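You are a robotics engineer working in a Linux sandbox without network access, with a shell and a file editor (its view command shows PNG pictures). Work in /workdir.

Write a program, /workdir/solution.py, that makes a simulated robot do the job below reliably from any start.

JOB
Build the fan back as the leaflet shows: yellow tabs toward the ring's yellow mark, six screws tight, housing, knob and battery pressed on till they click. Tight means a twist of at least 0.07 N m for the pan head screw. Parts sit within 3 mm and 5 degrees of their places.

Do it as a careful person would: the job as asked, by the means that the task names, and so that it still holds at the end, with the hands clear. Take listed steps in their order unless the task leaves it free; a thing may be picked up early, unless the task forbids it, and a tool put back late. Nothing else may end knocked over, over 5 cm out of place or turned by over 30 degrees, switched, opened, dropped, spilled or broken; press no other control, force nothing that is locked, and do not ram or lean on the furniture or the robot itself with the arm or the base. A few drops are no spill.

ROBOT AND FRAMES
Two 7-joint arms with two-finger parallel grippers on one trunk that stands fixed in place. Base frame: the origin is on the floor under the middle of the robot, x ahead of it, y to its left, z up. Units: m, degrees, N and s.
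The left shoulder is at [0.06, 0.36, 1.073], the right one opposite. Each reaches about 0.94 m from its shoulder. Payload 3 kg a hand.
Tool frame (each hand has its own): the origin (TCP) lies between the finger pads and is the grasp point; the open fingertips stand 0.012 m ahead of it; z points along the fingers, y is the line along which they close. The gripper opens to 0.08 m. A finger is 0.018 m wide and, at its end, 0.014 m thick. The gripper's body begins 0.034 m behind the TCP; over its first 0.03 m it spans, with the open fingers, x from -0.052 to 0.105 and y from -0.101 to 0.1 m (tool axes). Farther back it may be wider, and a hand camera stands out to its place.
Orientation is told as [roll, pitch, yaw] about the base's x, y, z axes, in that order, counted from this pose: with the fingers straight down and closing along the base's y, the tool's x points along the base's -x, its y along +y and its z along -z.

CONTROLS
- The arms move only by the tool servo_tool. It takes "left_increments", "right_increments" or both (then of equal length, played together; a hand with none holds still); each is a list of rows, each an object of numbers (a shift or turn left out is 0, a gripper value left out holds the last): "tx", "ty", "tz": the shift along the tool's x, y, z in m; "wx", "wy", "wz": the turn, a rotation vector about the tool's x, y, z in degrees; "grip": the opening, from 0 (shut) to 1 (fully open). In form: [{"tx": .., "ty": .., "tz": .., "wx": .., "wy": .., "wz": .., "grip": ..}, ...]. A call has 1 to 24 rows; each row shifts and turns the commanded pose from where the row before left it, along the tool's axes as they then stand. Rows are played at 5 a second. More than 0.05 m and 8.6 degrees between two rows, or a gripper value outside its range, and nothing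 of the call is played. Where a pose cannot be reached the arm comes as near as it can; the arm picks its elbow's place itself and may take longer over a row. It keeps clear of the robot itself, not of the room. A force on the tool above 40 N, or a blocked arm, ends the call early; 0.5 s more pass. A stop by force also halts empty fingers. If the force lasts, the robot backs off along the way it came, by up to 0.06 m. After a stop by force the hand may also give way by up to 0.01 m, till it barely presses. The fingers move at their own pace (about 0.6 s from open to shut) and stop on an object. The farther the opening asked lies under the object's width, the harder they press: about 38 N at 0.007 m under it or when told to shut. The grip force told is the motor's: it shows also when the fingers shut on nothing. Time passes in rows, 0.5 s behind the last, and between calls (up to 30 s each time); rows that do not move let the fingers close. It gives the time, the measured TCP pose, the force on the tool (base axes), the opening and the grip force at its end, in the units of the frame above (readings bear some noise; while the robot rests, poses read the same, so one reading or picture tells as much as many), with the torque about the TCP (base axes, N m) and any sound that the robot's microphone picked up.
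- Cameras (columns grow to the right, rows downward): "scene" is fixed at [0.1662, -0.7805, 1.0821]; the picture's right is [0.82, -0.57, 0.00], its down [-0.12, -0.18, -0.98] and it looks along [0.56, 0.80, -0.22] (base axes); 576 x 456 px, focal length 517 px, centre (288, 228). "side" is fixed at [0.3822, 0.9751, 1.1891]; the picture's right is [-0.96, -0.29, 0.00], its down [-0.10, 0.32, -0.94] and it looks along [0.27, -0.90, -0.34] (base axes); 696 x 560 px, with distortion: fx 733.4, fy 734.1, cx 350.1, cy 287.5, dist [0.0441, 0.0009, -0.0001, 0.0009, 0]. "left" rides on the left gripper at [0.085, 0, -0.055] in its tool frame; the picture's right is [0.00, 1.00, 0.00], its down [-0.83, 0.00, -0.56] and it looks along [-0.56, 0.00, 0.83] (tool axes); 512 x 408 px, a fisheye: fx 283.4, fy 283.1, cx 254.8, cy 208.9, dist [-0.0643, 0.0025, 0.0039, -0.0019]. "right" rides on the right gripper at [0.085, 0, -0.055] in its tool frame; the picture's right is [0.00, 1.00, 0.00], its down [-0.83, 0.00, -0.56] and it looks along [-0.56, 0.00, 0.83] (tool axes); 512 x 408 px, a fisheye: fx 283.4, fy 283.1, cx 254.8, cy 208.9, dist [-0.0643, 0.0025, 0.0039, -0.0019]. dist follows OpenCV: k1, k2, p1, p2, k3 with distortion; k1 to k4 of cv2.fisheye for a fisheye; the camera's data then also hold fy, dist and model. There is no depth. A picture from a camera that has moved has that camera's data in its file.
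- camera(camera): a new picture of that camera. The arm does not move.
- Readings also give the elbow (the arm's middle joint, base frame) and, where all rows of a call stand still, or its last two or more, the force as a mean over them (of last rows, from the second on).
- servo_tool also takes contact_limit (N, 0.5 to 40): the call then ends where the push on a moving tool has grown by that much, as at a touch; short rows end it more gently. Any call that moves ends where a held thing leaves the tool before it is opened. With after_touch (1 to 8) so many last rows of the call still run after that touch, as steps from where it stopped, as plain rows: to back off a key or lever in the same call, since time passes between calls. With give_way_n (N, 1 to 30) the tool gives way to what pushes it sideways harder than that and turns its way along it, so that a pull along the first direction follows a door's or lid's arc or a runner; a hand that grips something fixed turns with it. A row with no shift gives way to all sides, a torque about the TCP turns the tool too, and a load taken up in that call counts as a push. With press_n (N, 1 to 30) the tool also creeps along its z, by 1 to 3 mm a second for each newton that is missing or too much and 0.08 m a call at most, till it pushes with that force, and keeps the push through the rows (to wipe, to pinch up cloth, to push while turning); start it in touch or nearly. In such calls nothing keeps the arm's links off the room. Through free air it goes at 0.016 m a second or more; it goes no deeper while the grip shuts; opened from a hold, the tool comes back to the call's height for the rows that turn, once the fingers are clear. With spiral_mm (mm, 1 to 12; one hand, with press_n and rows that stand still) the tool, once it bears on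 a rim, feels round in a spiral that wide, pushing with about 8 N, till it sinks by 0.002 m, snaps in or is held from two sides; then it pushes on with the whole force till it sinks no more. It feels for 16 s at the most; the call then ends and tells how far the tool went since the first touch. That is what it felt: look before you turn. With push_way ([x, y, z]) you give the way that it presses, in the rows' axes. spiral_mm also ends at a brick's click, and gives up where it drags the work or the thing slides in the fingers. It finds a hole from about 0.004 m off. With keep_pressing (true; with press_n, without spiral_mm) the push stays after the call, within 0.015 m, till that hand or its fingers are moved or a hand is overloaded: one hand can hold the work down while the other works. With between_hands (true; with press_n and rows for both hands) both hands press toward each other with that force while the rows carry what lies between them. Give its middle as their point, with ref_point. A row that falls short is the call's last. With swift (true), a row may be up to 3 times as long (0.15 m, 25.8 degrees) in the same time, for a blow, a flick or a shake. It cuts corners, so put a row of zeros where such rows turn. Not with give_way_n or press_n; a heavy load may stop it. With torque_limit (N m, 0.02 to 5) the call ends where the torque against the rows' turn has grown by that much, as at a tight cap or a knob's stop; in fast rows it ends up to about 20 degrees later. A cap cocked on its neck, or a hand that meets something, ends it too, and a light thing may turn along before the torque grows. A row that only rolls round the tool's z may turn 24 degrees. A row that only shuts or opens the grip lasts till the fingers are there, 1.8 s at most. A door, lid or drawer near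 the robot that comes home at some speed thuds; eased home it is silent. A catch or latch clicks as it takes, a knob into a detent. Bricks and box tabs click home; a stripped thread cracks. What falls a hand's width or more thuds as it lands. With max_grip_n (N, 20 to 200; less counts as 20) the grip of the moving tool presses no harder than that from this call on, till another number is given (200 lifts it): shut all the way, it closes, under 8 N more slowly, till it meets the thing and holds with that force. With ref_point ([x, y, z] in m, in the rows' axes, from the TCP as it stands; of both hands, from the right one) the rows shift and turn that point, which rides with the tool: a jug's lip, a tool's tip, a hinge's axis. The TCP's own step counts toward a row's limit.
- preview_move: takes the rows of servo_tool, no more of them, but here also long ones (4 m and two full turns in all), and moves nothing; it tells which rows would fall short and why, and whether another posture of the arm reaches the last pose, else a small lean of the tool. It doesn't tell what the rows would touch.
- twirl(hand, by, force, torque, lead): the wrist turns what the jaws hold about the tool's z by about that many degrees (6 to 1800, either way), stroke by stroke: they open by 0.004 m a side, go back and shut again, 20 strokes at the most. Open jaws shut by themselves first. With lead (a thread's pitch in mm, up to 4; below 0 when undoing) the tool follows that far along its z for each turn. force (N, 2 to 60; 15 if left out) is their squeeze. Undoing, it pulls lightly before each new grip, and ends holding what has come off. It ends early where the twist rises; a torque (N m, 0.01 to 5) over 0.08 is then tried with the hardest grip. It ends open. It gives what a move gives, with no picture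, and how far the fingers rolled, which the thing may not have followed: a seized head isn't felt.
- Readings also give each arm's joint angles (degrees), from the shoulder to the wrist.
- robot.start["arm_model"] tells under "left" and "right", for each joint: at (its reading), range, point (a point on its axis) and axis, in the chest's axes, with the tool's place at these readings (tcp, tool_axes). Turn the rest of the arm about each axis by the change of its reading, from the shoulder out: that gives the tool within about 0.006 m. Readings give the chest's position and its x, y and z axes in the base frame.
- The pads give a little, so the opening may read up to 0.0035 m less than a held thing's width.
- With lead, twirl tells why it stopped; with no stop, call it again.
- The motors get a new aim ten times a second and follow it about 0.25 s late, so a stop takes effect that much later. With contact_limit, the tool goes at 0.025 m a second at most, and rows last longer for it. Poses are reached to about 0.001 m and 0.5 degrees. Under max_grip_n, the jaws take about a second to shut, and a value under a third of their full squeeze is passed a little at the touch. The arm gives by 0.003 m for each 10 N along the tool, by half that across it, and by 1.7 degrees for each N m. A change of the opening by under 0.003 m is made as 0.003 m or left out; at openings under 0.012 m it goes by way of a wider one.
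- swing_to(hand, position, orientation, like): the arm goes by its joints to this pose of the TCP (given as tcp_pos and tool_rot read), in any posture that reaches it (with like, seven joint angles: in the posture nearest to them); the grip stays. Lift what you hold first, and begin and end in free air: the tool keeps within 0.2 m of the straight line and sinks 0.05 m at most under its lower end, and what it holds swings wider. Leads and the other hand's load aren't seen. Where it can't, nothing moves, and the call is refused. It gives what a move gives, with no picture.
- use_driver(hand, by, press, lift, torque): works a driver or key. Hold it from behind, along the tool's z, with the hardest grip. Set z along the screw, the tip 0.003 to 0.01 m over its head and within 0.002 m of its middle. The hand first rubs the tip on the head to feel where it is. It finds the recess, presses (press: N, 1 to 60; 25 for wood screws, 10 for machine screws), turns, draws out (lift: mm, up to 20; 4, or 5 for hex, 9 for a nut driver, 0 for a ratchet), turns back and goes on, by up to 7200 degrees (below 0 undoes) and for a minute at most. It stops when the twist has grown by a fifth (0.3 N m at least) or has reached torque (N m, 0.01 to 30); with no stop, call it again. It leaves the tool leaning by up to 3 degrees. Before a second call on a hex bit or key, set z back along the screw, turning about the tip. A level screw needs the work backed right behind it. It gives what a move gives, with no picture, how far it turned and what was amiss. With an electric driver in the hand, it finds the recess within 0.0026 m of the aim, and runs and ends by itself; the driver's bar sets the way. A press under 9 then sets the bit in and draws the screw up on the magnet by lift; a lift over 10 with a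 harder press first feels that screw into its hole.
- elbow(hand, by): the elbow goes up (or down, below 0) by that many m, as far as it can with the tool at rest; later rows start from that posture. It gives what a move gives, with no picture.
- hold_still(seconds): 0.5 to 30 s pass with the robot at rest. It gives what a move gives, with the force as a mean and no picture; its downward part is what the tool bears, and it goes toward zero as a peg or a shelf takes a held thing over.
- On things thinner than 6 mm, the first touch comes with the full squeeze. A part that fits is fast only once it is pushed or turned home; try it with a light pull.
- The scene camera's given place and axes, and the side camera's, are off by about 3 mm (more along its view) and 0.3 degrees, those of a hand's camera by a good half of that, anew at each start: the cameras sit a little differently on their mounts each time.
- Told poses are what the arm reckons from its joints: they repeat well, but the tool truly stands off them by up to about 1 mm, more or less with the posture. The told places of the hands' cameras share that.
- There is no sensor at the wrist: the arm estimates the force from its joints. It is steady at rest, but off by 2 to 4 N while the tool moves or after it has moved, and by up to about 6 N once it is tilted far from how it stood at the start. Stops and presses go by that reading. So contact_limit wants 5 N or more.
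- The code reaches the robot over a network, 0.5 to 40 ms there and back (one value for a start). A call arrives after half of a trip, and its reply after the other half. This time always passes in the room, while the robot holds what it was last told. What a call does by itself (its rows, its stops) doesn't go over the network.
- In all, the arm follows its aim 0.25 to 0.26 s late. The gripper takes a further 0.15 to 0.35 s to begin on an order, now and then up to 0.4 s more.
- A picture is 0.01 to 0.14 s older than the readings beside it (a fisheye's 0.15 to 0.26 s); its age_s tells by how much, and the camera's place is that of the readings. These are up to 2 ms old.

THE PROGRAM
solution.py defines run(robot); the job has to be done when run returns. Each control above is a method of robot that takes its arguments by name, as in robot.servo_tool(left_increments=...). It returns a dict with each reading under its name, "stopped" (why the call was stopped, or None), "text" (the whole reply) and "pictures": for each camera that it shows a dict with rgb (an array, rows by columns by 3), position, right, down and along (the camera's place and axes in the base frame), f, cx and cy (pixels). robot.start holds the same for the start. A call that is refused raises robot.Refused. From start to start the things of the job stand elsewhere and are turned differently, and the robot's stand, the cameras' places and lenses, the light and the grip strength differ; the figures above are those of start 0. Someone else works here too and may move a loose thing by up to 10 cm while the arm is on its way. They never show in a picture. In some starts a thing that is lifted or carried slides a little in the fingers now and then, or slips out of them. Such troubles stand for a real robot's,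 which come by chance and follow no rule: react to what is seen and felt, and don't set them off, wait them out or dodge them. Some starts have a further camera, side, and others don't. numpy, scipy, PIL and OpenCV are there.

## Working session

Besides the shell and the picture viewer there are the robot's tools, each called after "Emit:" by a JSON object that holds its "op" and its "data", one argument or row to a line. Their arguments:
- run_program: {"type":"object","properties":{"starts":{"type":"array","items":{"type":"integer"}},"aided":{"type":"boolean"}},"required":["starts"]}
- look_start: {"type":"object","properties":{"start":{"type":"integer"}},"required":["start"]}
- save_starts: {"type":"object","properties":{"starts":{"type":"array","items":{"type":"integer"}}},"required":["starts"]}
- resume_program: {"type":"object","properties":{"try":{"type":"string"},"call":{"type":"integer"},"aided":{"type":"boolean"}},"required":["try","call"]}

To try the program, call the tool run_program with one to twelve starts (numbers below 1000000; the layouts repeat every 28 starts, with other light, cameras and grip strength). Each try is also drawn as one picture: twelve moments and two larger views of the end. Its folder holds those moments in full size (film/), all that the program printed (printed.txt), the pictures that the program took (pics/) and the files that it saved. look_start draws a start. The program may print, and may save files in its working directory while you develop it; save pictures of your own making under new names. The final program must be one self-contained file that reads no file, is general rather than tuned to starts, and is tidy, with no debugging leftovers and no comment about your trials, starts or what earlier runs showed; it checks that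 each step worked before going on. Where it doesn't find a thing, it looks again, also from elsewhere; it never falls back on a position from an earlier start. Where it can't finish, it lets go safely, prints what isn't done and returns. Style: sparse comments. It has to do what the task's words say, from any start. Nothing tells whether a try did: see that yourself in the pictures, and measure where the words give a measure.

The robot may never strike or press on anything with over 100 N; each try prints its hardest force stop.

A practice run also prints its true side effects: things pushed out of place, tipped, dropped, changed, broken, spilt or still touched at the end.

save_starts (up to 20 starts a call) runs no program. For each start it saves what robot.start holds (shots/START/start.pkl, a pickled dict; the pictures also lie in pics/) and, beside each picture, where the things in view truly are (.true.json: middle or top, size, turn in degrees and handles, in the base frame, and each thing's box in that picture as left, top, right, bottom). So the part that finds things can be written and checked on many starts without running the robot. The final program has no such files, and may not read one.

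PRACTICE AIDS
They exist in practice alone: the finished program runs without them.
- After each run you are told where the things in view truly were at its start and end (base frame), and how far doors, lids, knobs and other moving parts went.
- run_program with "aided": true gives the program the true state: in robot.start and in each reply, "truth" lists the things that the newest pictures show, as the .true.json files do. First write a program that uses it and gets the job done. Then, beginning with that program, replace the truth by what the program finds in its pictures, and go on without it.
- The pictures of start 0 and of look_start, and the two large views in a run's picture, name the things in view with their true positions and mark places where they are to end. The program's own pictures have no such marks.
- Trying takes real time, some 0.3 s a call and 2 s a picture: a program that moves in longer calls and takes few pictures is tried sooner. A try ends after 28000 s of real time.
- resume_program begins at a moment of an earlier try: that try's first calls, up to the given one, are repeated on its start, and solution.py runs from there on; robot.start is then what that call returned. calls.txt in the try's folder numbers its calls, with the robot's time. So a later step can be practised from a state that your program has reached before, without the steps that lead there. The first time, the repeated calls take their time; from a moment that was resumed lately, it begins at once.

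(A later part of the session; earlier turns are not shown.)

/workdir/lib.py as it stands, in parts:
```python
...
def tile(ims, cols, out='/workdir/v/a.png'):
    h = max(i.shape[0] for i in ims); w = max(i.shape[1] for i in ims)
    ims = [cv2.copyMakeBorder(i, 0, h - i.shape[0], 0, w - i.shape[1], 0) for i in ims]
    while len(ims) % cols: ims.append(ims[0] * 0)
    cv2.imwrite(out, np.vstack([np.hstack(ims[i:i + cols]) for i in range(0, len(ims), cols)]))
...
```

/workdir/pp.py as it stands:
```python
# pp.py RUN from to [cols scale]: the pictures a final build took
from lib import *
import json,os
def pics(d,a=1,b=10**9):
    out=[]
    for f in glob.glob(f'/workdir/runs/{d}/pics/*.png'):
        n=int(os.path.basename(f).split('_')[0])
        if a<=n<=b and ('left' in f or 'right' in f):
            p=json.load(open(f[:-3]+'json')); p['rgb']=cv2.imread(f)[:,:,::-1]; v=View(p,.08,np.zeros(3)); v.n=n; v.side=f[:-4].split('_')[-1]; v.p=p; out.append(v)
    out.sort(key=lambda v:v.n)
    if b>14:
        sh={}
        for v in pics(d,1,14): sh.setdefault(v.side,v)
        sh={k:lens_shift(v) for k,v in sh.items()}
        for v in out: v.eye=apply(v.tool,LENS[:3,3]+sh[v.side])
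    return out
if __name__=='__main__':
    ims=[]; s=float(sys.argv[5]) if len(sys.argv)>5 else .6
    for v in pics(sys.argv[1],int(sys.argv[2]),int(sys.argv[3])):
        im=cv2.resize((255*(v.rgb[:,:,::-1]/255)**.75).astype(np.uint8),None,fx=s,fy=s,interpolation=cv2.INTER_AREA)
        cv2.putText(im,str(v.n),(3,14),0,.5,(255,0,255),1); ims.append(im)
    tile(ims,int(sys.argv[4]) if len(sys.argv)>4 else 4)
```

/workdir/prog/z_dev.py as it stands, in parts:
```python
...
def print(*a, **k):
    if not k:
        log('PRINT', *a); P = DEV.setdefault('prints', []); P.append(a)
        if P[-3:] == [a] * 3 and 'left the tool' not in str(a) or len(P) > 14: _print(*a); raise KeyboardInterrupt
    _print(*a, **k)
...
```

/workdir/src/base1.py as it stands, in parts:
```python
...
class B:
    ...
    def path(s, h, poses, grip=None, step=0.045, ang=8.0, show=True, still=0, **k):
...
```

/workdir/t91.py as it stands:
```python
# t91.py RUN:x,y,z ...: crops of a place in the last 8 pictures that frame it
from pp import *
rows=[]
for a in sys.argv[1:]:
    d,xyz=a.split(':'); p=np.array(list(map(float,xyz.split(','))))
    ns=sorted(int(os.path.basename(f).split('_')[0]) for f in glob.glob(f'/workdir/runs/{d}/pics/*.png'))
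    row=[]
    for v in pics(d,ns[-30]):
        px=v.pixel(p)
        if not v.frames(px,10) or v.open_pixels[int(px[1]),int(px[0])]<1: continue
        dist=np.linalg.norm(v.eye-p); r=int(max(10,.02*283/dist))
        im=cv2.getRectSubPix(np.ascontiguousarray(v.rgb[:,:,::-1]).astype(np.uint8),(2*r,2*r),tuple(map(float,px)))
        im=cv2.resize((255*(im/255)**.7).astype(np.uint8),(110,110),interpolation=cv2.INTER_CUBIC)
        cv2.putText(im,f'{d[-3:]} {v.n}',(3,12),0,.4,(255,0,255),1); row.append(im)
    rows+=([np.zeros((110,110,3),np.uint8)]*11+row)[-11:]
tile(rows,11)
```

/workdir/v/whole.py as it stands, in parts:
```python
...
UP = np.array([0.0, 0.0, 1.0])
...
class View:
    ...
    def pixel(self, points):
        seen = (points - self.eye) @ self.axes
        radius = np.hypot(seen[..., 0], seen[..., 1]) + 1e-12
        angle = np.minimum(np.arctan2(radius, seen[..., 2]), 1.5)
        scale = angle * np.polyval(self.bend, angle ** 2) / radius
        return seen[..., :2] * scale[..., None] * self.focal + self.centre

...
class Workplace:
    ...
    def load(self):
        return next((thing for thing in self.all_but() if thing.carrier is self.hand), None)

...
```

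View /workdir/v/a.png

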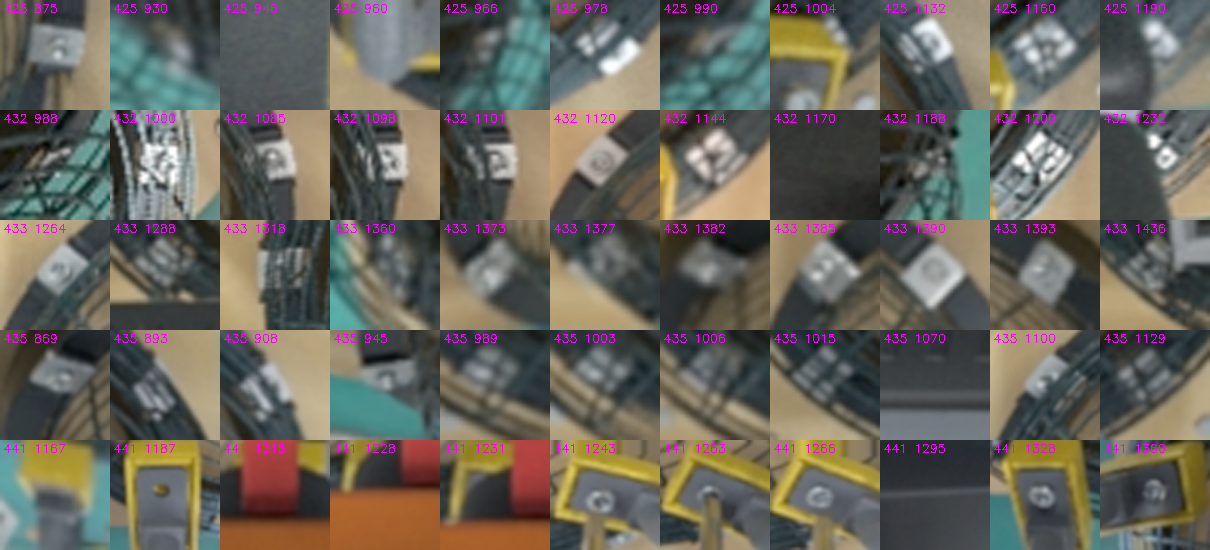

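```bash
cd /workdir && cat > t92.py <<'EOF'
import numpy as np
# ring start; guard, handle, housing, knob, battery at the end (run 063)
D={425:((605,100),(607,101),(608,182),(607,88),(607,125),(607,67)),
426:((705,100),(705,100),(706,181),(705,87),(705,124),(705,66)),
427:((805,100),(803,100),(804,181),(804,87),(803,124),(804,66)),
428:((455,50),(455,50),(456,131),(456,37),(455,74),(456,16)),
431:((655,150),(656,150),(657,231),(656,137),(656,174),(656,116)),
432:((755,50),(756,50),(758,131),(757,37),(756,74),(757,16)),
433:((755,100),(756,100),(757,181),(756,87),(756,124),(756,66)),
434:((555,50),(557,49),(557,130),(557,36),(557,73),(557,15)),
435:((605,200),(606,200),(606,282),(606,187),(605,224),(606,166)),
437:((555,50),(555,49),(556,130),(555,36),(555,73),(555,15)),
438:((655,0),(656,1),(658,82),(656,-12),(657,25),(656,-33)),
441:((605,100),(607,100),(608,181),(607,87),(608,124),(606,66))}
A=np.array(list(D.values()),float)
rel=A[:,2:]-A[:,1:2]; nom=np.median(rel,0); print('nominal rel. guard',nom.tolist())
print('worst off, relative to guard', np.linalg.norm(rel-nom,axis=2).max(0))
ab=A[:,1:]-A[:,:1]-np.vstack([[0,0],nom]); print('worst off, relative to where the ring began', np.linalg.norm(ab,axis=2).max(0)); print(ab[:,0].mean(0))
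EOF
python3 t92.py; cat start0/pics/000_scene.json | head -40; ls start0 start0/pics; cat shots/5/pics/*scene*.true.json | python3 -c "
import json,sys
for t in json.load(sys.stdin): print(t)" | cut -c1-330
```

```text
nominal rel. guard [[1.0, 81.0], [0.0, -13.0], [0.0, 24.0], [0.0, -34.0]]
worst off, relative to guard [1.41421356 1.         1.         1.        ]
worst off, relative to where the ring began [2.23606798 2.23606798 2.23606798 3.         2.23606798]
[0.75 0.  ]
{"position": [0.1662, -0.7805, 1.0821], "right": [0.8191, -0.5736, 0.0], "down": [-0.1239, -0.1769, -0.9764], "along": [0.5601, 0.7998, -0.2159], "f": 516.7, "cx": 288.0, "cy": 228.0, "age_s": 0.019}start0:
pics

start0/pics:
000_left.json
000_left.png
000_right.json
000_right.png
000_scene.json
000_scene.png
000_side.json
000_side.png
time_s
things
```

View /workdir/start0/pics/000_side.png

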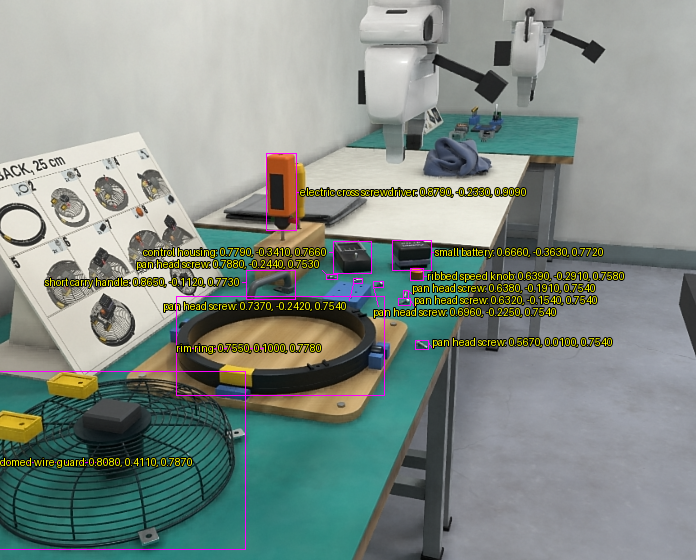

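Emit:
{"op": "run_program", "data": {
  "starts": [448,449,450,451,452,457,458,464,467,468,470,472]
}}

```text
start 448: the program ran to its end; ended at 1714 s after 1151 calls; force stops 0; side effects: none; picture: runs/064_start448/film.png
truly, at the start (base frame, m): domed wire guard middle [0.808, 0.411, 0.787], turned -180.0 degrees; short carry handle middle [0.865, -0.112, 0.773], turned -21.0 degrees; pan head screw middle [0.567, 0.01, 0.754], turned 154.0 degrees; pan head screw middle [0.632, -0.154, 0.754], turned 29.0 degrees; pan head screw middle [0.638, -0.191, 0.754], turned 96.0 degrees; pan head screw middle [0.788, -0.244, 0.753], turned 118.0 degrees; pan head screw middle [0.737, -0.242, 0.754], turned -119.0 degrees; pan head screw middle [0.696, -0.225, 0.754], turned 43.0 degrees; control housing middle [0.779, -0.341, 0.766], turned -62.0 degrees; ribbed speed knob middle [0.639, -0.291, 0.758], turned 11.0 degrees; small battery middle [0.666, -0.363, 0.772], turned 30.0 degrees; rim ring middle [0.755, 0.1, 0.778], turned -90.0 degrees; electric cross screwdriver middle [0.879, -0.233, 0.909], turned -90.0 degrees; cross screwdriver middle [0.88, -0.316, 0.851], turned -90.0 degrees; way bar (green end pushed in: it drives in; red: o middle [0.874, -0.233, 0.858], slid to 0.005 (shut -0.005, open 0.005); electric cross screwdriver shaft middle [0.88, -0.233, 0.805], turned to -0.0 degrees (shut 0.0, open 360.0)
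truly, at the end (base frame, m): domed wire guard middle [0.756, 0.101, 0.822], turned -90.0 degrees; short carry handle middle [0.757, 0.182, 0.878], turned -90.0 degrees; pan head screw middle [0.848, 0.009, 0.788], turned 114.0 degrees; pan head screw middle [0.665, 0.009, 0.788], turned -54.0 degrees; pan head screw middle [0.848, 0.193, 0.788], turned 154.0 degrees; pan head screw middle [0.665, 0.193, 0.788], turned -140.0 degrees; pan head screw middle [0.71, 0.171, 0.853], turned 159.0 degrees; pan head screw middle [0.802, 0.171, 0.853], turned 147.0 degrees; control housing middle [0.756, 0.088, 0.86], turned -90.0 degrees; ribbed speed knob middle [0.756, 0.125, 0.876], turned 114.0 degrees; small battery middle [0.756, 0.067, 0.889], turned -90.0 degrees
truly, parts that move: way bar (green end pushed in: it drives in; red: o slides from -5 (shut) to 5 (open) mm: 5 at the start, 5 to 5 on the way, 5 at the end; electric cross screwdriver shaft turns from 0 (shut) to 360 (open) degrees: -0 at the start, -15133.1 to -0 on the way, -15133.1 at the end

start 449: the program ran to its end; ended at 1532 s after 1140 calls; force stops 0; side effects: none; picture: runs/064_start449/film.png
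truly, at the start (base frame, m): domed wire guard middle [0.781, 0.404, 0.787], turned 130.0 degrees; short carry handle middle [0.896, -0.17, 0.773], turned -131.0 degrees; pan head screw middle [0.559, 0.002, 0.754], turned 110.0 degrees; pan head screw middle [0.638, -0.126, 0.753], turned 176.0 degrees; pan head screw middle [0.578, -0.135, 0.754], turned -165.0 degrees; pan head screw middle [0.621, -0.404, 0.754], turned 77.0 degrees; pan head screw middle [0.788, -0.18, 0.754], turned -41.0 degrees; pan head screw middle [0.585, -0.227, 0.753], turned 1.0 degrees; control housing middle [0.788, -0.343, 0.766], turned 57.0 degrees; ribbed speed knob middle [0.797, -0.216, 0.758], turned 2.0 degrees; small battery middle [0.619, -0.311, 0.772], turned 118.0 degrees; electric cross screwdriver middle [0.879, -0.283, 0.909], turned -90.0 degrees; way bar (green end pushed in: it drives in; red: o middle [0.874, -0.283, 0.858], slid to 0.005 (shut -0.005, open 0.005); cross screwdriver middle [0.88, -0.366, 0.851], turned -90.0 degrees; electric cross screwdriver shaft middle [0.88, -0.283, 0.805], turned to -0.0 degrees (shut 0.0, open 360.0); rim ring middle [0.755, 0.05, 0.778], turned -90.0 degrees
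truly, at the end (base frame, m): domed wire guard middle [0.757, 0.051, 0.822], turned -90.0 degrees; short carry handle middle [0.758, 0.132, 0.878], turned -90.0 degrees; pan head screw middle [0.849, 0.143, 0.788], turned -40.0 degrees; pan head screw middle [0.665, -0.041, 0.788], turned -94.0 degrees; pan head screw middle [0.711, 0.121, 0.853], turned 139.0 degrees; pan head screw middle [0.803, 0.121, 0.853], turned -32.0 degrees; pan head screw middle [0.849, -0.041, 0.788], turned 82.0 degrees; control housing middle [0.757, 0.038, 0.86], turned -90.0 degrees; ribbed speed knob middle [0.757, 0.075, 0.876], turned 137.0 degrees; small battery middle [0.757, 0.017, 0.889], turned -90.0 degrees
truly, parts that move: way bar (green end pushed in: it drives in; red: o slides from -5 (shut) to 5 (open) mm: 5 at the start, 5 to 5 on the way, 5 at the end; electric cross screwdriver shaft turns from 0 (shut) to 360 (open) degrees: -0 at the start, -15395.7 to -0 on the way, -15395.7 at the end
stand_screw_ahead: the grasp on the screw failed

start 450: the program ran to its end; ended at 1537 s after 1103 calls; force stops 0; side effects: none; picture: runs/064_start450/film.png
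truly, at the start (base frame, m): domed wire guard middle [0.604, 0.462, 0.787], turned -51.0 degrees; short carry handle middle [0.706, -0.098, 0.773], turned -94.0 degrees; pan head screw middle [0.637, -0.151, 0.753], turned -16.0 degrees; pan head screw middle [0.403, -0.112, 0.754], turned 26.0 degrees; pan head screw middle [0.788, -0.059, 0.754], turned 135.0 degrees; pan head screw middle [0.456, -0.176, 0.754], turned -32.0 degrees; pan head screw middle [0.657, -0.34, 0.754], turned 94.0 degrees; pan head screw middle [0.624, -0.212, 0.753], turned -116.0 degrees; control housing middle [0.593, -0.279, 0.766], turned -171.0 degrees; ribbed speed knob middle [0.487, -0.099, 0.758], turned -105.0 degrees; small battery middle [0.456, -0.263, 0.772], turned -66.0 degrees; electric cross screwdriver middle [0.729, -0.233, 0.909], turned -90.0 degrees; rim ring middle [0.605, 0.1, 0.778], turned -90.0 degrees; cross screwdriver middle [0.73, -0.316, 0.851], turned -90.0 degrees; way bar (green end pushed in: it drives in; red: o middle [0.724, -0.233, 0.858], slid to 0.005 (shut -0.005, open 0.005); electric cross screwdriver shaft middle [0.73, -0.233, 0.805], turned to -0.0 degrees (shut 0.0, open 360.0)
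truly, at the end (base frame, m): domed wire guard middle [0.604, 0.099, 0.822], turned -90.0 degrees; short carry handle middle [0.604, 0.18, 0.878], turned -90.0 degrees; pan head screw middle [0.65, 0.169, 0.853], turned 175.0 degrees; pan head screw middle [0.558, 0.169, 0.853], turned -108.0 degrees; pan head screw middle [0.512, 0.008, 0.788], turned 37.0 degrees; pan head screw middle [0.696, 0.192, 0.788], turned 155.0 degrees; control housing middle [0.604, 0.086, 0.86], turned -90.0 degrees; ribbed speed knob middle [0.604, 0.123, 0.876], turned -74.0 degrees; small battery middle [0.604, 0.065, 0.889], turned -90.0 degrees
truly, parts that move: way bar (green end pushed in: it drives in; red: o slides from -5 (shut) to 5 (open) mm: 5 at the start, 5 to 5 on the way, 5 at the end; electric cross screwdriver shaft turns from 0 (shut) to 360 (open) degrees: -0 at the start, -15225.4 to -0 on the way, -15225.4 at the end
stand_screw_ahead: the screw is not where it should be

start 451: the program ran to its end; ended at 1741 s after 1223 calls; force stops 0; side effects: none; picture: runs/064_start451/film.png
truly, at the start (base frame, m): domed wire guard middle [0.728, 0.336, 0.787], turned 124.0 degrees; short carry handle middle [0.914, -0.194, 0.773], turned -102.0 degrees; pan head screw middle [0.568, -0.013, 0.754], turned -5.0 degrees; pan head screw middle [0.618, -0.322, 0.754], turned -131.0 degrees; pan head screw middle [0.62, -0.4, 0.754], turned -151.0 degrees; pan head screw middle [0.77, -0.46, 0.753], turned 110.0 degrees; pan head screw middle [0.709, -0.332, 0.754], turned 62.0 degrees; pan head screw middle [0.557, -0.242, 0.754], turned 12.0 degrees; control housing middle [0.775, -0.345, 0.766], turned -80.0 degrees; ribbed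 speed knob middle [0.628, -0.181, 0.758], turned -46.0 degrees; small battery middle [0.633, -0.25, 0.772], turned -87.0 degrees; rim ring middle [0.755, 0.0, 0.778], turned -90.0 degrees; electric cross screwdriver middle [0.879, -0.333, 0.909], turned -90.0 degrees; way bar (green end pushed in: it drives in; red: o middle [0.874, -0.333, 0.858], slid to 0.005 (shut -0.005, open 0.005)
truly, at the end (base frame, m): domed wire guard middle [0.757, 0.0, 0.822], turned -90.0 degrees; short carry handle middle [0.758, 0.081, 0.878], turned -90.0 degrees; pan head screw middle [0.849, -0.092, 0.788], turned -149.0 degrees; pan head screw middle [0.665, -0.092, 0.788], turned -177.0 degrees; pan head screw middle [0.712, 0.07, 0.853], turned -48.0 degrees; pan head screw middle [0.849, 0.092, 0.788], turned -160.0 degrees; pan head screw middle [0.665, 0.092, 0.788], turned 110.0 degrees; pan head screw middle [0.804, 0.07, 0.853], turned 80.0 degrees; control housing middle [0.757, -0.013, 0.86], turned -90.0 degrees; ribbed speed knob middle [0.757, 0.024, 0.876], turned 146.0 degrees; small battery middle [0.757, -0.034, 0.889], turned -91.0 degrees
truly, parts that move: way bar (green end pushed in: it drives in; red: o slides from -5 (shut) to 5 (open) mm: 5 at the start, 5 to 5 on the way, 5 at the end; electric cross screwdriver shaft turns from 0 (shut) to 360 (open) degrees: -0 at the start, -15227.4 to -0 on the way, -15227.4 at the end
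stand_screw_ahead: stopped (right hand): the held thing left the tool; the commanded pose is now the measured one
stand_screw_ahead: stopped in row 14 (right hand): the held thing left the tool; the commanded pose is now the measured one

start 452: the program ran to its end; ended at 2037 s after 1450 calls; force stops 0; side effects: none; picture: runs/064_start452/film.png
truly, at the start (base frame, m): domed wire guard middle [0.804, 0.403, 0.787], turned -17.0 degrees; short carry handle middle [0.899, -0.116, 0.773], turned 41.0 degrees; pan head screw middle [0.642, -0.149, 0.753], turned -179.0 degrees; pan head screw middle [0.692, -0.151, 0.754], turned -155.0 degrees; pan head screw middle [0.789, -0.385, 0.753], turned 131.0 degrees; pan head screw middle [0.71, -0.292, 0.753], turned 81.0 degrees; pan head screw middle [0.656, -0.068, 0.753], turned 173.0 degrees; pan head screw middle [0.829, -0.411, 0.754], turned -89.0 degrees; control housing middle [0.812, -0.284, 0.766], turned -85.0 degrees; ribbed speed knob middle [0.635, -0.288, 0.758], turned -5.0 degrees; small battery middle [0.699, -0.224, 0.772], turned -21.0 degrees; rim ring middle [0.805, 0.1, 0.778], turned -90.0 degrees; electric cross screwdriver middle [0.929, -0.233, 0.909], turned -90.0 degrees; cross screwdriver middle [0.93, -0.316, 0.851], turned -90.0 degrees; way bar (green end pushed in: it drives in; red: o middle [0.924, -0.233, 0.858], slid to 0.005 (shut -0.005, open 0.005); electric cross screwdriver shaft middle [0.93, -0.233, 0.805], turned to -0.0 degrees (shut 0.0, open 360.0)
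truly, at the end (base frame, m): domed wire guard middle [0.806, 0.1, 0.822], turned -90.0 degrees; short carry handle middle [0.808, 0.181, 0.878], turned -90.0 degrees; pan head screw middle [0.898, 0.008, 0.788], turned 11.0 degrees; pan head screw middle [0.714, 0.008, 0.788], turned -120.0 degrees; pan head screw middle [0.852, 0.17, 0.853], turned 152.0 degrees; pan head screw middle [0.714, 0.192, 0.788], turned 132.0 degrees; pan head screw middle [0.898, 0.192, 0.788], turned 29.0 degrees; pan head screw middle [0.76, 0.17, 0.853], turned 73.0 degrees; control housing middle [0.806, 0.087, 0.86], turned -90.0 degrees; ribbed speed knob middle [0.806, 0.124, 0.876], turned -20.0 degrees; small battery middle [0.806, 0.066, 0.889], turned -90.0 degrees
truly, parts that move: way bar (green end pushed in: it drives in; red: o slides from -5 (shut) to 5 (open) mm: 5 at the start, 5 to 5 on the way, 5 at the end; electric cross screwdriver shaft turns from 0 (shut) to 360 (open) degrees: -0 at the start, -15274.3 to -0 on the way, -15274.3 at the end
stand_screw_ahead: the grasp on the screw failed

start 457: the program ran to its end; ended at 1815 s after 1271 calls; force stops 0; side effects: none; picture: runs/064_start457/film.png
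truly, at the start (base frame, m): domed wire guard middle [0.701, 0.322, 0.787], turned -114.0 degrees; short carry handle middle [0.901, -0.204, 0.773], turned -93.0 degrees; pan head screw middle [0.874, -0.155, 0.754], turned -16.0 degrees; pan head screw middle [0.804, -0.231, 0.754], turned 95.0 degrees; pan head screw middle [0.598, -0.163, 0.753], turned -111.0 degrees; pan head screw middle [0.806, -0.194, 0.754], turned -143.0 degrees; pan head screw middle [0.565, -0.201, 0.754], turned 66.0 degrees; control housing middle [0.693, -0.424, 0.766], turned 99.0 degrees; ribbed speed knob middle [0.549, -0.274, 0.758], turned 90.0 degrees; small battery middle [0.583, -0.434, 0.772], turned -109.0 degrees; rim ring middle [0.705, 0.0, 0.778], turned -90.0 degrees; electric cross screwdriver middle [0.829, -0.333, 0.909], turned -90.0 degrees; way bar (green end pushed in: it drives in; red: o middle [0.824, -0.333, 0.858], slid to 0.005 (shut -0.005, open 0.005)
truly, at the end (base frame, m): domed wire guard middle [0.707, -0.001, 0.822], turned -90.0 degrees; short carry handle middle [0.708, 0.08, 0.878], turned -90.0 degrees; pan head screw middle [0.753, 0.07, 0.853], turned 121.0 degrees; pan head screw middle [0.799, 0.091, 0.788], turned -118.0 degrees; control housing middle [0.707, -0.014, 0.86], turned -89.0 degrees; ribbed speed knob middle [0.707, 0.023, 0.876], turned 171.0 degrees; small battery middle [0.708, -0.035, 0.889], turned -89.0 degrees
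truly, parts that move: way bar (green end pushed in: it drives in; red: o slides from -5 (shut) to 5 (open) mm: 5 at the start, 5 to 5 on the way, 5 at the end; electric cross screwdriver shaft turns from 0 (shut) to 360 (open) degrees: -0 at the start, -15255.5 to -0 on the way, -15255.5 at the end
mount: the hand met something on its way down

start 458: the program ran to its end; ended at 1822 s after 1309 calls; force stops 0; side effects: none; picture: runs/064_start458/film.png
truly, at the start (base frame, m): domed wire guard middle [0.838, 0.415, 0.787], turned -93.0 degrees; short carry handle middle [0.868, -0.133, 0.773], turned 149.0 degrees; pan head screw middle [0.629, -0.147, 0.754], turned -7.0 degrees; pan head screw middle [0.644, -0.097, 0.754], turned 90.0 degrees; pan head screw middle [0.645, -0.216, 0.753], turned -158.0 degrees; pan head screw middle [0.835, -0.232, 0.754], turned -154.0 degrees; pan head screw middle [0.692, -0.21, 0.754], turned -131.0 degrees; pan head screw middle [0.713, -0.271, 0.754], turned -170.0 degrees; control housing middle [0.796, -0.36, 0.766], turned 167.0 degrees; ribbed speed knob middle [0.756, -0.267, 0.758], turned -104.0 degrees; small battery middle [0.696, -0.144, 0.772], turned -94.0 degrees; rim ring middle [0.805, 0.1, 0.778], turned -90.0 degrees
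truly, at the end (base frame, m): domed wire guard middle [0.804, 0.101, 0.822], turned -90.0 degrees; short carry handle middle [0.805, 0.182, 0.878], turned -90.0 degrees; pan head screw middle [0.712, 0.192, 0.788], turned -99.0 degrees; pan head screw middle [0.712, 0.008, 0.788], turned 6.0 degrees; pan head screw middle [0.758, 0.171, 0.853], turned 99.0 degrees; pan head screw middle [0.896, 0.009, 0.788], turned 67.0 degrees; pan head screw middle [0.896, 0.192, 0.788], turned 85.0 degrees; pan head screw middle [0.85, 0.171, 0.853], turned 173.0 degrees; control housing middle [0.804, 0.088, 0.86], turned -90.0 degrees; ribbed speed knob middle [0.804, 0.125, 0.876], turned 115.0 degrees; small battery middle [0.804, 0.067, 0.889], turned -89.0 degrees
truly, parts that move: way bar (green end pushed in: it drives in; red: o slides from -5 (shut) to 5 (open) mm: 5 at the start, 5 to 5 on the way, 5 at the end; electric cross screwdriver shaft turns from 0 (shut) to 360 (open) degrees: -0 at the start, -15415.7 to -0 on the way, -15415.7 at the end
mount: the grasp on the guard failed

start 464: the program ran to its end; ended at 2153 s after 1540 calls; force stops 1, the hardest at 40 N; side effects: none; picture: runs/064_start464/film.png
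truly, at the start (base frame, m): domed wire guard middle [0.742, 0.452, 0.787], turned -91.0 degrees; short carry handle middle [0.928, -0.113, 0.773], turned 83.0 degrees; pan head screw middle [0.539, -0.278, 0.754], turned 52.0 degrees; pan head screw middle [0.527, -0.181, 0.754], turned -68.0 degrees; pan head screw middle [0.52, -0.32, 0.753], turned -143.0 degrees; pan head screw middle [0.701, -0.211, 0.754], turned 36.0 degrees; pan head screw middle [0.739, -0.121, 0.754], turned 30.0 degrees; pan head screw middle [0.618, -0.242, 0.753], turned -139.0 degrees; control housing middle [0.67, -0.37, 0.766], turned -7.0 degrees; ribbed speed knob middle [0.771, -0.069, 0.758], turned -85.0 degrees; small battery middle [0.578, -0.102, 0.772], turned -137.0 degrees; rim ring middle [0.705, 0.1, 0.778], turned -90.0 degrees; electric cross screwdriver middle [0.829, -0.233, 0.909], turned -90.0 degrees; way bar (green end pushed in: it drives in; red: o middle [0.824, -0.233, 0.858], slid to 0.005 (shut -0.005, open 0.005); cross screwdriver middle [0.83, -0.316, 0.851], turned -90.0 degrees
truly, at the end (base frame, m): domed wire guard middle [0.707, 0.099, 0.822], turned -90.0 degrees; short carry handle middle [0.708, 0.181, 0.878], turned -90.0 degrees; pan head screw middle [0.799, 0.008, 0.788], turned -146.0 degrees; pan head screw middle [0.615, 0.008, 0.788], turned 134.0 degrees; pan head screw middle [0.661, 0.169, 0.853], turned 97.0 degrees; pan head screw middle [0.753, 0.169, 0.853], turned -179.0 degrees; pan head screw middle [0.799, 0.192, 0.788], turned 139.0 degrees; control housing middle [0.707, 0.086, 0.86], turned -90.0 degrees; ribbed speed knob middle [0.707, 0.123, 0.876], turned -103.0 degrees; small battery middle [0.707, 0.065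, 0.889], turned -91.0 degrees
truly, parts that move: way bar (green end pushed in: it drives in; red: o slides from -5 (shut) to 5 (open) mm: 5 at the start, 5 to 5 on the way, 5 at the end; electric cross screwdriver shaft turns from 0 (shut) to 360 (open) degrees: -0 at the start, -15309.1 to -0 on the way, -15309.1 at the end
stand_screw_ahead: stopped (right hand): the held thing left the tool; the commanded pose is now the measured one
mount: stopped in row 1 (right hand): the force on the tool passed its limit at 40 N (the readings are from after the stop); the commanded pose is now the measured one
mount: stopped in row 6 (right hand): the held thing left the tool; the commanded pose is now the measured one
mount: stopped in row 4 (right hand): the held thing left the tool; the commanded pose is now the measured one
mount: stopped in row 8 (right hand): the held thing left the tool; the commanded pose is now the measured one

start 467: the program ran to its end; ended at 1687 s after 1182 calls; force stops 0; side effects: none; picture: runs/064_start467/film.png
truly, at the start (base frame, m): domed wire guard middle [0.694, 0.422, 0.787], turned -127.0 degrees; short carry handle middle [0.791, -0.124, 0.773], turned -90.0 degrees; pan head screw middle [0.771, -0.072, 0.754], turned -125.0 degrees; pan head screw middle [0.585, -0.272, 0.754], turned -163.0 degrees; pan head screw middle [0.617, -0.177, 0.754], turned -84.0 degrees; pan head screw middle [0.766, -0.177, 0.754], turned -73.0 degrees; control housing middle [0.719, -0.263, 0.766], turned -84.0 degrees; ribbed speed knob middle [0.529, -0.226, 0.758], turned -112.0 degrees; small battery middle [0.598, -0.342, 0.772], turned -92.0 degrees; rim ring middle [0.705, 0.1, 0.778], turned -90.0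 degrees; electric cross screwdriver middle [0.829, -0.233, 0.909], turned -90.0 degrees; cross screwdriver middle [0.83, -0.316, 0.851], turned -90.0 degrees; way bar (green end pushed in: it drives in; red: o middle [0.824, -0.233, 0.858], slid to 0.005 (shut -0.005, open 0.005); electric cross screwdriver shaft middle [0.83, -0.233, 0.805], turned to -0.0 degrees (shut 0.0, open 360.0); leaflet middle [0.992, 0.043, 0.883], turned -91.0 degrees
truly, at the end (base frame, m): domed wire guard middle [0.704, 0.099, 0.822], turned -90.0 degrees; short carry handle middle [0.705, 0.18, 0.878], turned -90.0 degrees; pan head screw middle [0.796, 0.192, 0.788], turned 139.0 degrees; pan head screw middle [0.613, 0.007, 0.788], turned 72.0 degrees; pan head screw middle [0.796, 0.008, 0.788], turned 103.0 degrees; pan head screw middle [0.612, 0.191, 0.788], turned 93.0 degrees; pan head screw middle [0.75, 0.169, 0.853], turned 133.0 degrees; pan head screw middle [0.658, 0.169, 0.853], turned 100.0 degrees; control housing middle [0.704, 0.086, 0.86], turned -91.0 degrees; ribbed speed knob middle [0.705, 0.123, 0.876], turned 164.0 degrees; small battery middle [0.704, 0.065, 0.889], turned -91.0 degrees
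truly, parts that move: way bar (green end pushed in: it drives in; red: o slides from -5 (shut) to 5 (open) mm: 5 at the start, 5 to 5 on the way, 5 at the end; electric cross screwdriver shaft turns from 0 (shut) to 360 (open) degrees: -0 at the start, -15197 to -0 on the way, -15197 at the end

start 468: the program ran to its end; ended at 1934 s after 1296 calls; force stops 0; side effects: none; picture: runs/064_start468/film.png
truly, at the start (base frame, m): domed wire guard middle [0.656, 0.285, 0.787], turned -129.0 degrees; short carry handle middle [0.737, -0.293, 0.773], turned -86.0 degrees; pan head screw middle [0.472, -0.428, 0.754], turned 122.0 degrees; pan head screw middle [0.804, -0.244, 0.754], turned 179.0 degrees; pan head screw middle [0.481, -0.254, 0.753], turned -63.0 degrees; pan head screw middle [0.498, -0.289, 0.754], turned 61.0 degrees; pan head screw middle [0.46, -0.197, 0.753], turned 123.0 degrees; pan head screw middle [0.829, -0.298, 0.754], turned 168.0 degrees; control housing middle [0.646, -0.512, 0.766], turned 63.0 degrees; ribbed speed knob middle [0.554, -0.271, 0.758], turned 95.0 degrees; small battery middle [0.541, -0.403, 0.772], turned 131.0 degrees; rim ring middle [0.655, -0.05, 0.778], turned -90.0 degrees; leaflet middle [0.972, -0.139, 0.883], turned -88.0 degrees; electric cross screwdriver middle [0.779, -0.383, 0.909], turned -90.0 degrees; way bar (green end pushed in: it drives in; red: o middle [0.774, -0.383, 0.858], slid to 0.005 (shut -0.005, open 0.005); cross screwdriver middle [0.78, -0.466, 0.851], turned -90.0 degrees
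truly, at the end (base frame, m): domed wire guard middle [0.657, -0.05, 0.822], turned -90.0 degrees; short carry handle middle [0.658, 0.031, 0.878], turned -90.0 degrees; pan head screw middle [0.749, -0.142, 0.788], turned -91.0 degrees; pan head screw middle [0.565, 0.042, 0.788], turned 29.0 degrees; pan head screw middle [0.565, -0.142, 0.788], turned -58.0 degrees; pan head screw middle [0.611, 0.02, 0.853], turned 78.0 degrees; control housing middle [0.657, -0.063, 0.86], turned -90.0 degrees; ribbed speed knob middle [0.657, -0.026, 0.876], turned 152.0 degrees; small battery middle [0.657, -0.084, 0.889], turned -90.0 degrees
truly, parts that move: way bar (green end pushed in: it drives in; red: o slides from -5 (shut) to 5 (open) mm: 5 at the start, 5 to 5 on the way, 5 at the end; electric cross screwdriver shaft turns from 0 (shut) to 360 (open) degrees: -0 at the start, -15137.9 to -0 on the way, -15137.8 at the end
mount: stopped (right hand): the held thing left the tool; the commanded pose is now the measured one
mount: the hand met something on its way down

start 470: the program ran to its end; ended at 1554 s after 1172 calls; force stops 0; side effects: none; picture: runs/064_start470/film.png
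truly, at the start (base frame, m): domed wire guard middle [0.663, 0.342, 0.787], turned 61.0 degrees; short carry handle middle [0.81, -0.198, 0.773], turned -89.0 degrees; pan head screw middle [0.531, -0.227, 0.754], turned -140.0 degrees; pan head screw middle [0.598, -0.266, 0.753], turned 136.0 degrees; pan head screw middle [0.531, -0.42, 0.754], turned -50.0 degrees; pan head screw middle [0.751, -0.265, 0.754], turned -9.0 degrees; pan head screw middle [0.581, -0.433, 0.753], turned -149.0 degrees; pan head screw middle [0.656, -0.163, 0.759], turned -31.0 degrees; control housing middle [0.739, -0.387, 0.766], turned -105.0 degrees; ribbed speed knob middle [0.558, -0.355, 0.758], turned 77.0 degrees; small battery middle [0.644, -0.368, 0.772], turned -175.0 degrees; rim ring middle [0.705, 0.0, 0.778], turned -90.0 degrees; electric cross screwdriver middle [0.829, -0.333, 0.909], turned -90.0 degrees; cross screwdriver middle [0.83, -0.416, 0.851], turned -90.0 degrees; way bar (green end pushed in: it drives in; red: o middle [0.824, -0.333, 0.858], slid to 0.005 (shut -0.005, open 0.005); electric cross screwdriver shaft middle [0.83, -0.333, 0.805], turned to -0.0 degrees (shut 0.0, open 360.0)
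truly, at the end (base frame, m): domed wire guard middle [0.707, -0.001, 0.822], turned -90.0 degrees; short carry handle middle [0.708, 0.08, 0.878], turned -90.0 degrees; pan head screw middle [0.753, 0.069, 0.853], turned 97.0 degrees; pan head screw middle [0.615, 0.092, 0.788], turned 94.0 degrees; pan head screw middle [0.615, -0.092, 0.788], turned 43.0 degrees; pan head screw middle [0.799, 0.091, 0.788], turned -53.0 degrees; pan head screw middle [0.661, 0.069, 0.853], turned -86.0 degrees; control housing middle [0.707, -0.014, 0.86], turned -91.0 degrees; ribbed speed knob middle [0.708, 0.023, 0.876], turned 162.0 degrees; small battery middle [0.707, -0.035, 0.889], turned -91.0 degrees
truly, parts that move: way bar (green end pushed in: it drives in; red: o slides from -5 (shut) to 5 (open) mm: 5 at the start, 5 to 5 on the way, 5 at the end; electric cross screwdriver shaft turns from 0 (shut) to 360 (open) degrees: -0 at the start, -15281.8 to -0 on the way, -15281.8 at the end
stand_screw_ahead: stopped in row 1 (right hand): the held thing left the tool; the commanded pose is now the measured one

start 472: the program ran to its end; ended at 1502 s after 1084 calls; force stops 1, the hardest at 40 N; side effects: none; picture: runs/064_start472/film.png
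truly, at the start (base frame, m): domed wire guard middle [0.699, 0.237, 0.787], turned -5.0 degrees; short carry handle middle [0.806, -0.28, 0.773], turned 52.0 degrees; pan head screw middle [0.526, -0.349, 0.754], turned 108.0 degrees; pan head screw middle [0.468, -0.186, 0.754], turned -79.0 degrees; pan head screw middle [0.561, -0.269, 0.754], turned -141.0 degrees; pan head screw middle [0.628, -0.375, 0.754], turned 11.0 degrees; pan head screw middle [0.713, -0.367, 0.754], turned -158.0 degrees; control housing middle [0.689, -0.512, 0.766], turned 128.0 degrees; ribbed speed knob middle [0.46, -0.343, 0.758], turned 128.0 degrees; small battery middle [0.57, -0.489, 0.772], turned -100.0 degrees; rim ring middle [0.655, -0.05, 0.778], turned -90.0 degrees; electric cross screwdriver middle [0.779, -0.383, 0.909], turned -90.0 degrees; way bar (green end pushed in: it drives in; red: o middle [0.774, -0.383, 0.858], slid to 0.005 (shut -0.005, open 0.005); cross screwdriver middle [0.78, -0.466, 0.851], turned -90.0 degrees; electric cross screwdriver shaft middle [0.78, -0.383, 0.805], turned to -0.0 degrees (shut 0.0, open 360.0)
truly, at the end (base frame, m): domed wire guard middle [0.655, -0.051, 0.822], turned -90.0 degrees; short carry handle middle [0.656, 0.03, 0.878], turned -90.0 degrees; pan head screw middle [0.701, 0.019, 0.853], turned -43.0 degrees; pan head screw middle [0.562, 0.041, 0.788], turned -106.0 degrees; pan head screw middle [0.609, 0.019, 0.853], turned -62.0 degrees; pan head screw middle [0.746, -0.143, 0.788], turned -2.0 degrees; pan head screw middle [0.562, -0.143, 0.788], turned -82.0 degrees; pan head screw middle [0.746, 0.041, 0.788], turned 127.0 degrees; control housing middle [0.655, -0.064, 0.86], turned -89.0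 degrees; ribbed speed knob middle [0.654, -0.027, 0.876], turned -174.0 degrees; small battery middle [0.655, -0.085, 0.889], turned -89.0 degrees
truly, parts that move: way bar (green end pushed in: it drives in; red: o slides from -5 (shut) to 5 (open) mm: 5 at the start, 5 to 5 on the way, 5 at the end; electric cross screwdriver shaft turns from 0 (shut) to 360 (open) degrees: -0 at the start, -15102.1 to -0 on the way, -15102.1 at the end
```

```bash
cd /workdir; export OMP_NUM_THREADS=1; (ulimit -v 3500000; timeout 500 python3 t91.py 064_start449:.665,.143,.795 064_start450:.512,.192,.795 064_start450:.696,.008,.795 064_start457:.615,.091,.795 064_start457:.615,-.093,.795 064_start457:.799,-.093,.795 064_start457:.661,.07,.86 064_start464:.615,.192,.795 064_start468:.749,.042,.795 064_start468:.703,.02,.86 064_start470:.799,-.093,.795)
```

```text
(no output)
```

View /workdir/v/a.png

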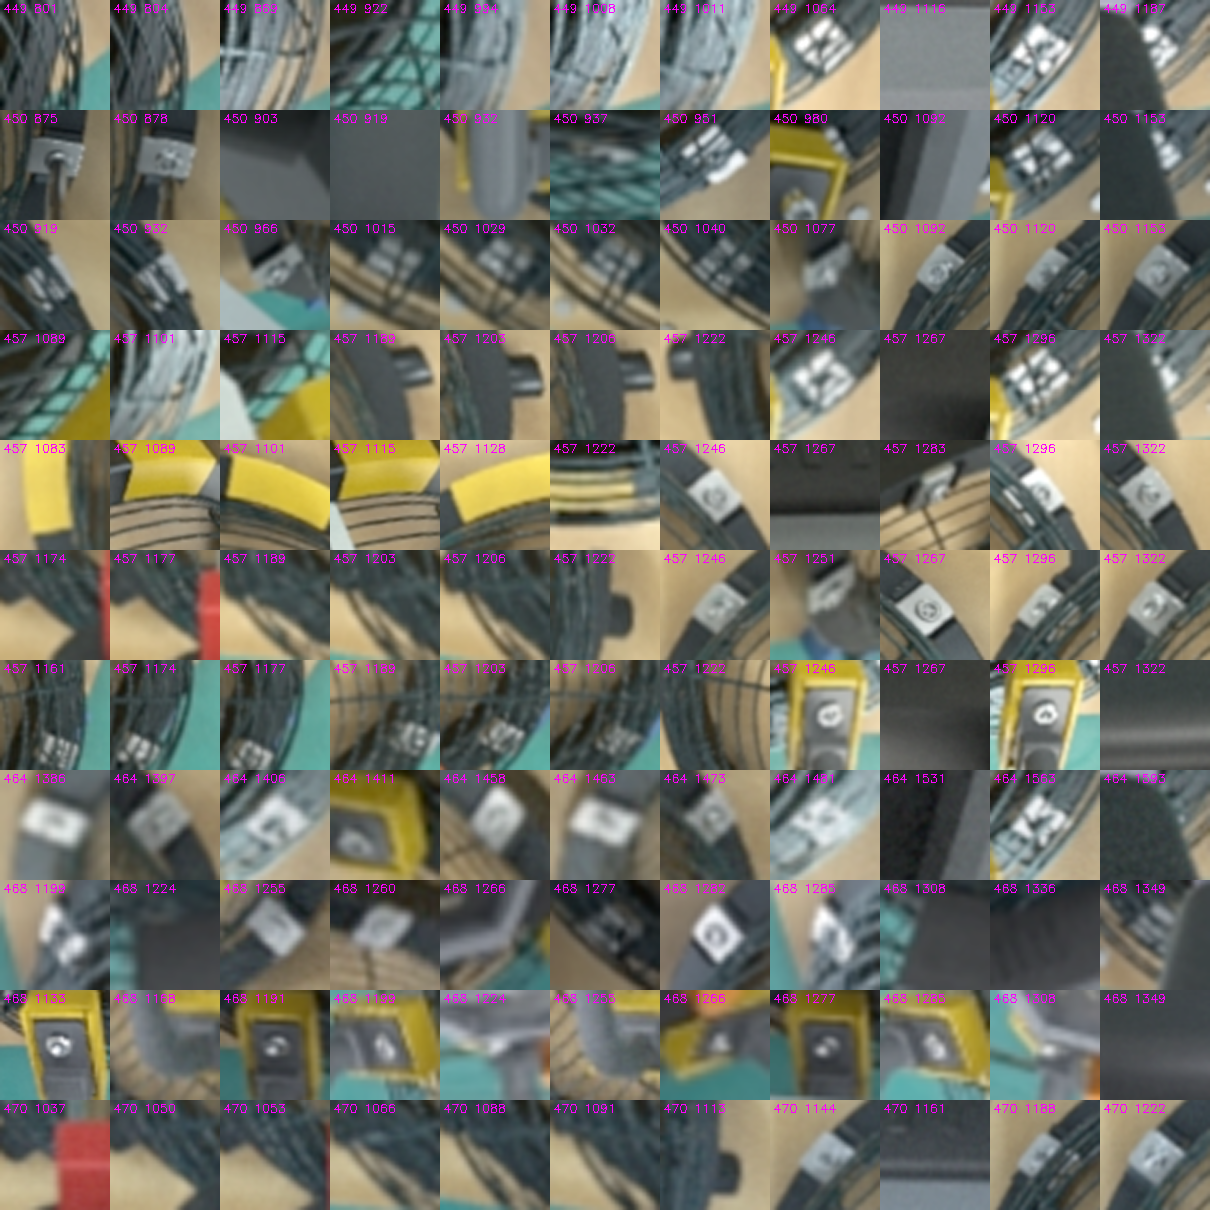

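```bash
cd /workdir && grep -n "def rose_with_bit" -A22 prog/*.py | cut -d- -f3- | head -30; cat > t93.py <<'EOF'
# t93.py RUN...: the picture after each drawing-out of the bit
from pp import *
rows=[]
for d in sys.argv[1:]:
    ns=sorted(int(os.path.basename(f).split('_')[0]) for f in glob.glob(f'/workdir/runs/{d}/pics/*.png'))
    row=[]
    for a,b in zip(ns,ns[1:]):
        if b-a!=3 or a<20: continue
        js=[json.load(open(glob.glob(f'/workdir/runs/{d}/pics/{n:03d}_*.json')[0])) for n in(a,b)]
        if abs(js[1]['position'][2]-js[0]['position'][2]-.019)>.005 or np.linalg.norm(np.subtract(js[1]['position'],js[0]['position'])[:2])>.005: continue
        v=pics(d,b,b)[0]
        px=v.pixel(v.tool[:3,3]-UP*.21)
        im=cv2.getRectSubPix(np.ascontiguousarray(v.rgb[:,:,::-1]).astype(np.uint8),(60,60),tuple(map(float,px)))
        im=cv2.resize((255*(im/255)**.8).astype(np.uint8),(170,170),interpolation=cv2.INTER_CUBIC)
        cv2.putText(im,f'{d[-3:]} {v.n}',(3,12),0,.4,(255,0,255),1); row.append(im)
    print(d,len(row)); rows+=(row+[np.zeros((170,170,3),np.uint8)]*6)[:6]
tile(rows,6)
EOF
export OMP_NUM_THREADS=1; (ulimit -v 3500000; timeout 500 python3 t93.py 064_start449 064_start457 064_start464)
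```

```text
prog/b_wsight.py:309:def rose_with_bit(before, after):
    """Whether what lies on both sides of the driver's tip has moved with the hand between two views."""
    def texture(view, tool):
        light = view.sample(view.log.mean(2), apply(pose(tool[:3, 3], turn(UP * tool_angles(tool)[2])), points))
        return (light - cv2.GaussianBlur(light, (0, 0), 4)).ravel()
    points = np.vstack([plane_points((0.008, side), (0.016, 0.012), 0.001, -0.196) for side in (-0.02, 0.02)])
    textures = [texture(before, before.tool), texture(after, after.tool), texture(after, before.tool)]
    _, moved, stayed = np.corrcoef(textures)[0]
    note('likeness', moved.round(2), stayed.round(2))
    return moved > stayed


def metal_map(view, points, support, others):
    """How grey each point looks against what it lies on (the mat if support is None), and where that shows."""
    cell = points[0, 1, 0] - points[0, 0, 0]
    clear = unhidden(view, points, others)
    if support is not None:
        fittings = [solid for solid in support.solids[1:] if solid.tone != DARK]
        clear &= unhidden(view, points, [Thing(support.kind, support.pose, fittings)])
        corners = apply(support.pose, shape_points('ring') if support.kind == 'ring' else support.solids[0].points)
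        top = shadow(view, corners[corners[:, 2] > top_of(support) - 0.005], points)
        clear &= cv2.fillConvexPoly(np.zeros_like(clear), top, 1, shift=4)
    clear = cv2.erode(clear, np.ones((int(0.0024 / cell) + 2 | 1,) * 2, np.uint8)) > 0
064_start449 5
064_start457 6
064_start464 6
```

View /workdir/v/a.png

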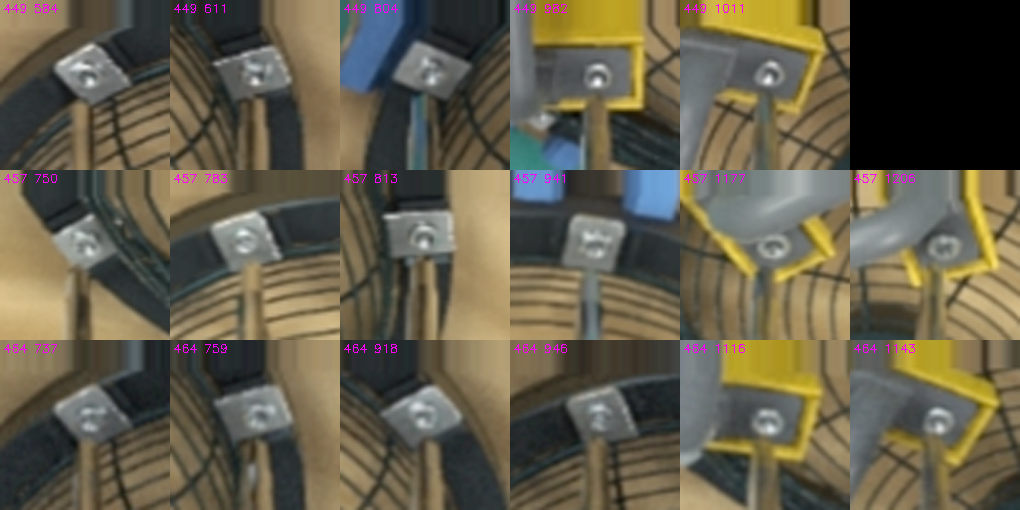

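```bash
cd /workdir && python3 - <<'EOF'
import glob,json,os,numpy as np
d='064_start449'
ns=sorted(int(os.path.basename(f).split('_')[0]) for f in glob.glob(f'/workdir/runs/{d}/pics/*.png'))
for a,b in zip(ns,ns[1:]):
    if b-a<=4 and a>500:
        js=[json.load(open(glob.glob(f'/workdir/runs/{d}/pics/{n:03d}_*.json')[0])) for n in(a,b)]
        print(a,b,np.round(np.subtract(js[1]['position'],js[0]['position'])*1000,1))
EOF
sed -i 's/-.019)>.005 or/-.019)>.009 or/; s/\[:2\])>.005/[:2])>.01/' t93.py; export OMP_NUM_THREADS=1; (ulimit -v 3500000; timeout 500 python3 t93.py 064_start449)
```

```text
581 584 [ 0.6 -0.2 18.3]
608 611 [-0.6 -0.1 18.3]
769 773 [ 0.5 -0.9 19.2]
801 804 [-0.1 -0.1 18.2]
979 982 [ 0.7 -0.6 16.6]
1008 1011 [-0.3 -0.4 18.3]
064_start449 5
```

View /workdir/v/a.png

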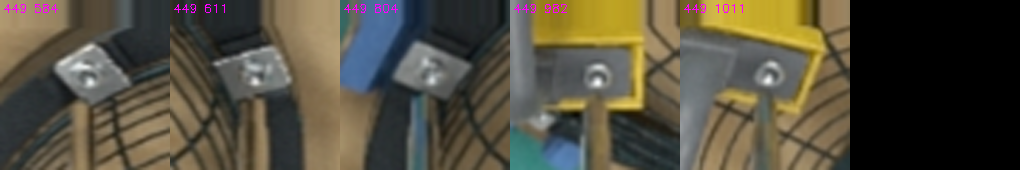

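```bash
cd /workdir && sed -i 's/if b-a!=3 or/if b-a not in (3,4) or/' t93.py; export OMP_NUM_THREADS=1; (ulimit -v 3500000; timeout 500 python3 t93.py 064_start449 063_start425 063_start432 063_start435)
```

```text
064_start449 6
063_start425 6
063_start432 6
063_start435 6
```

View /workdir/v/a.png

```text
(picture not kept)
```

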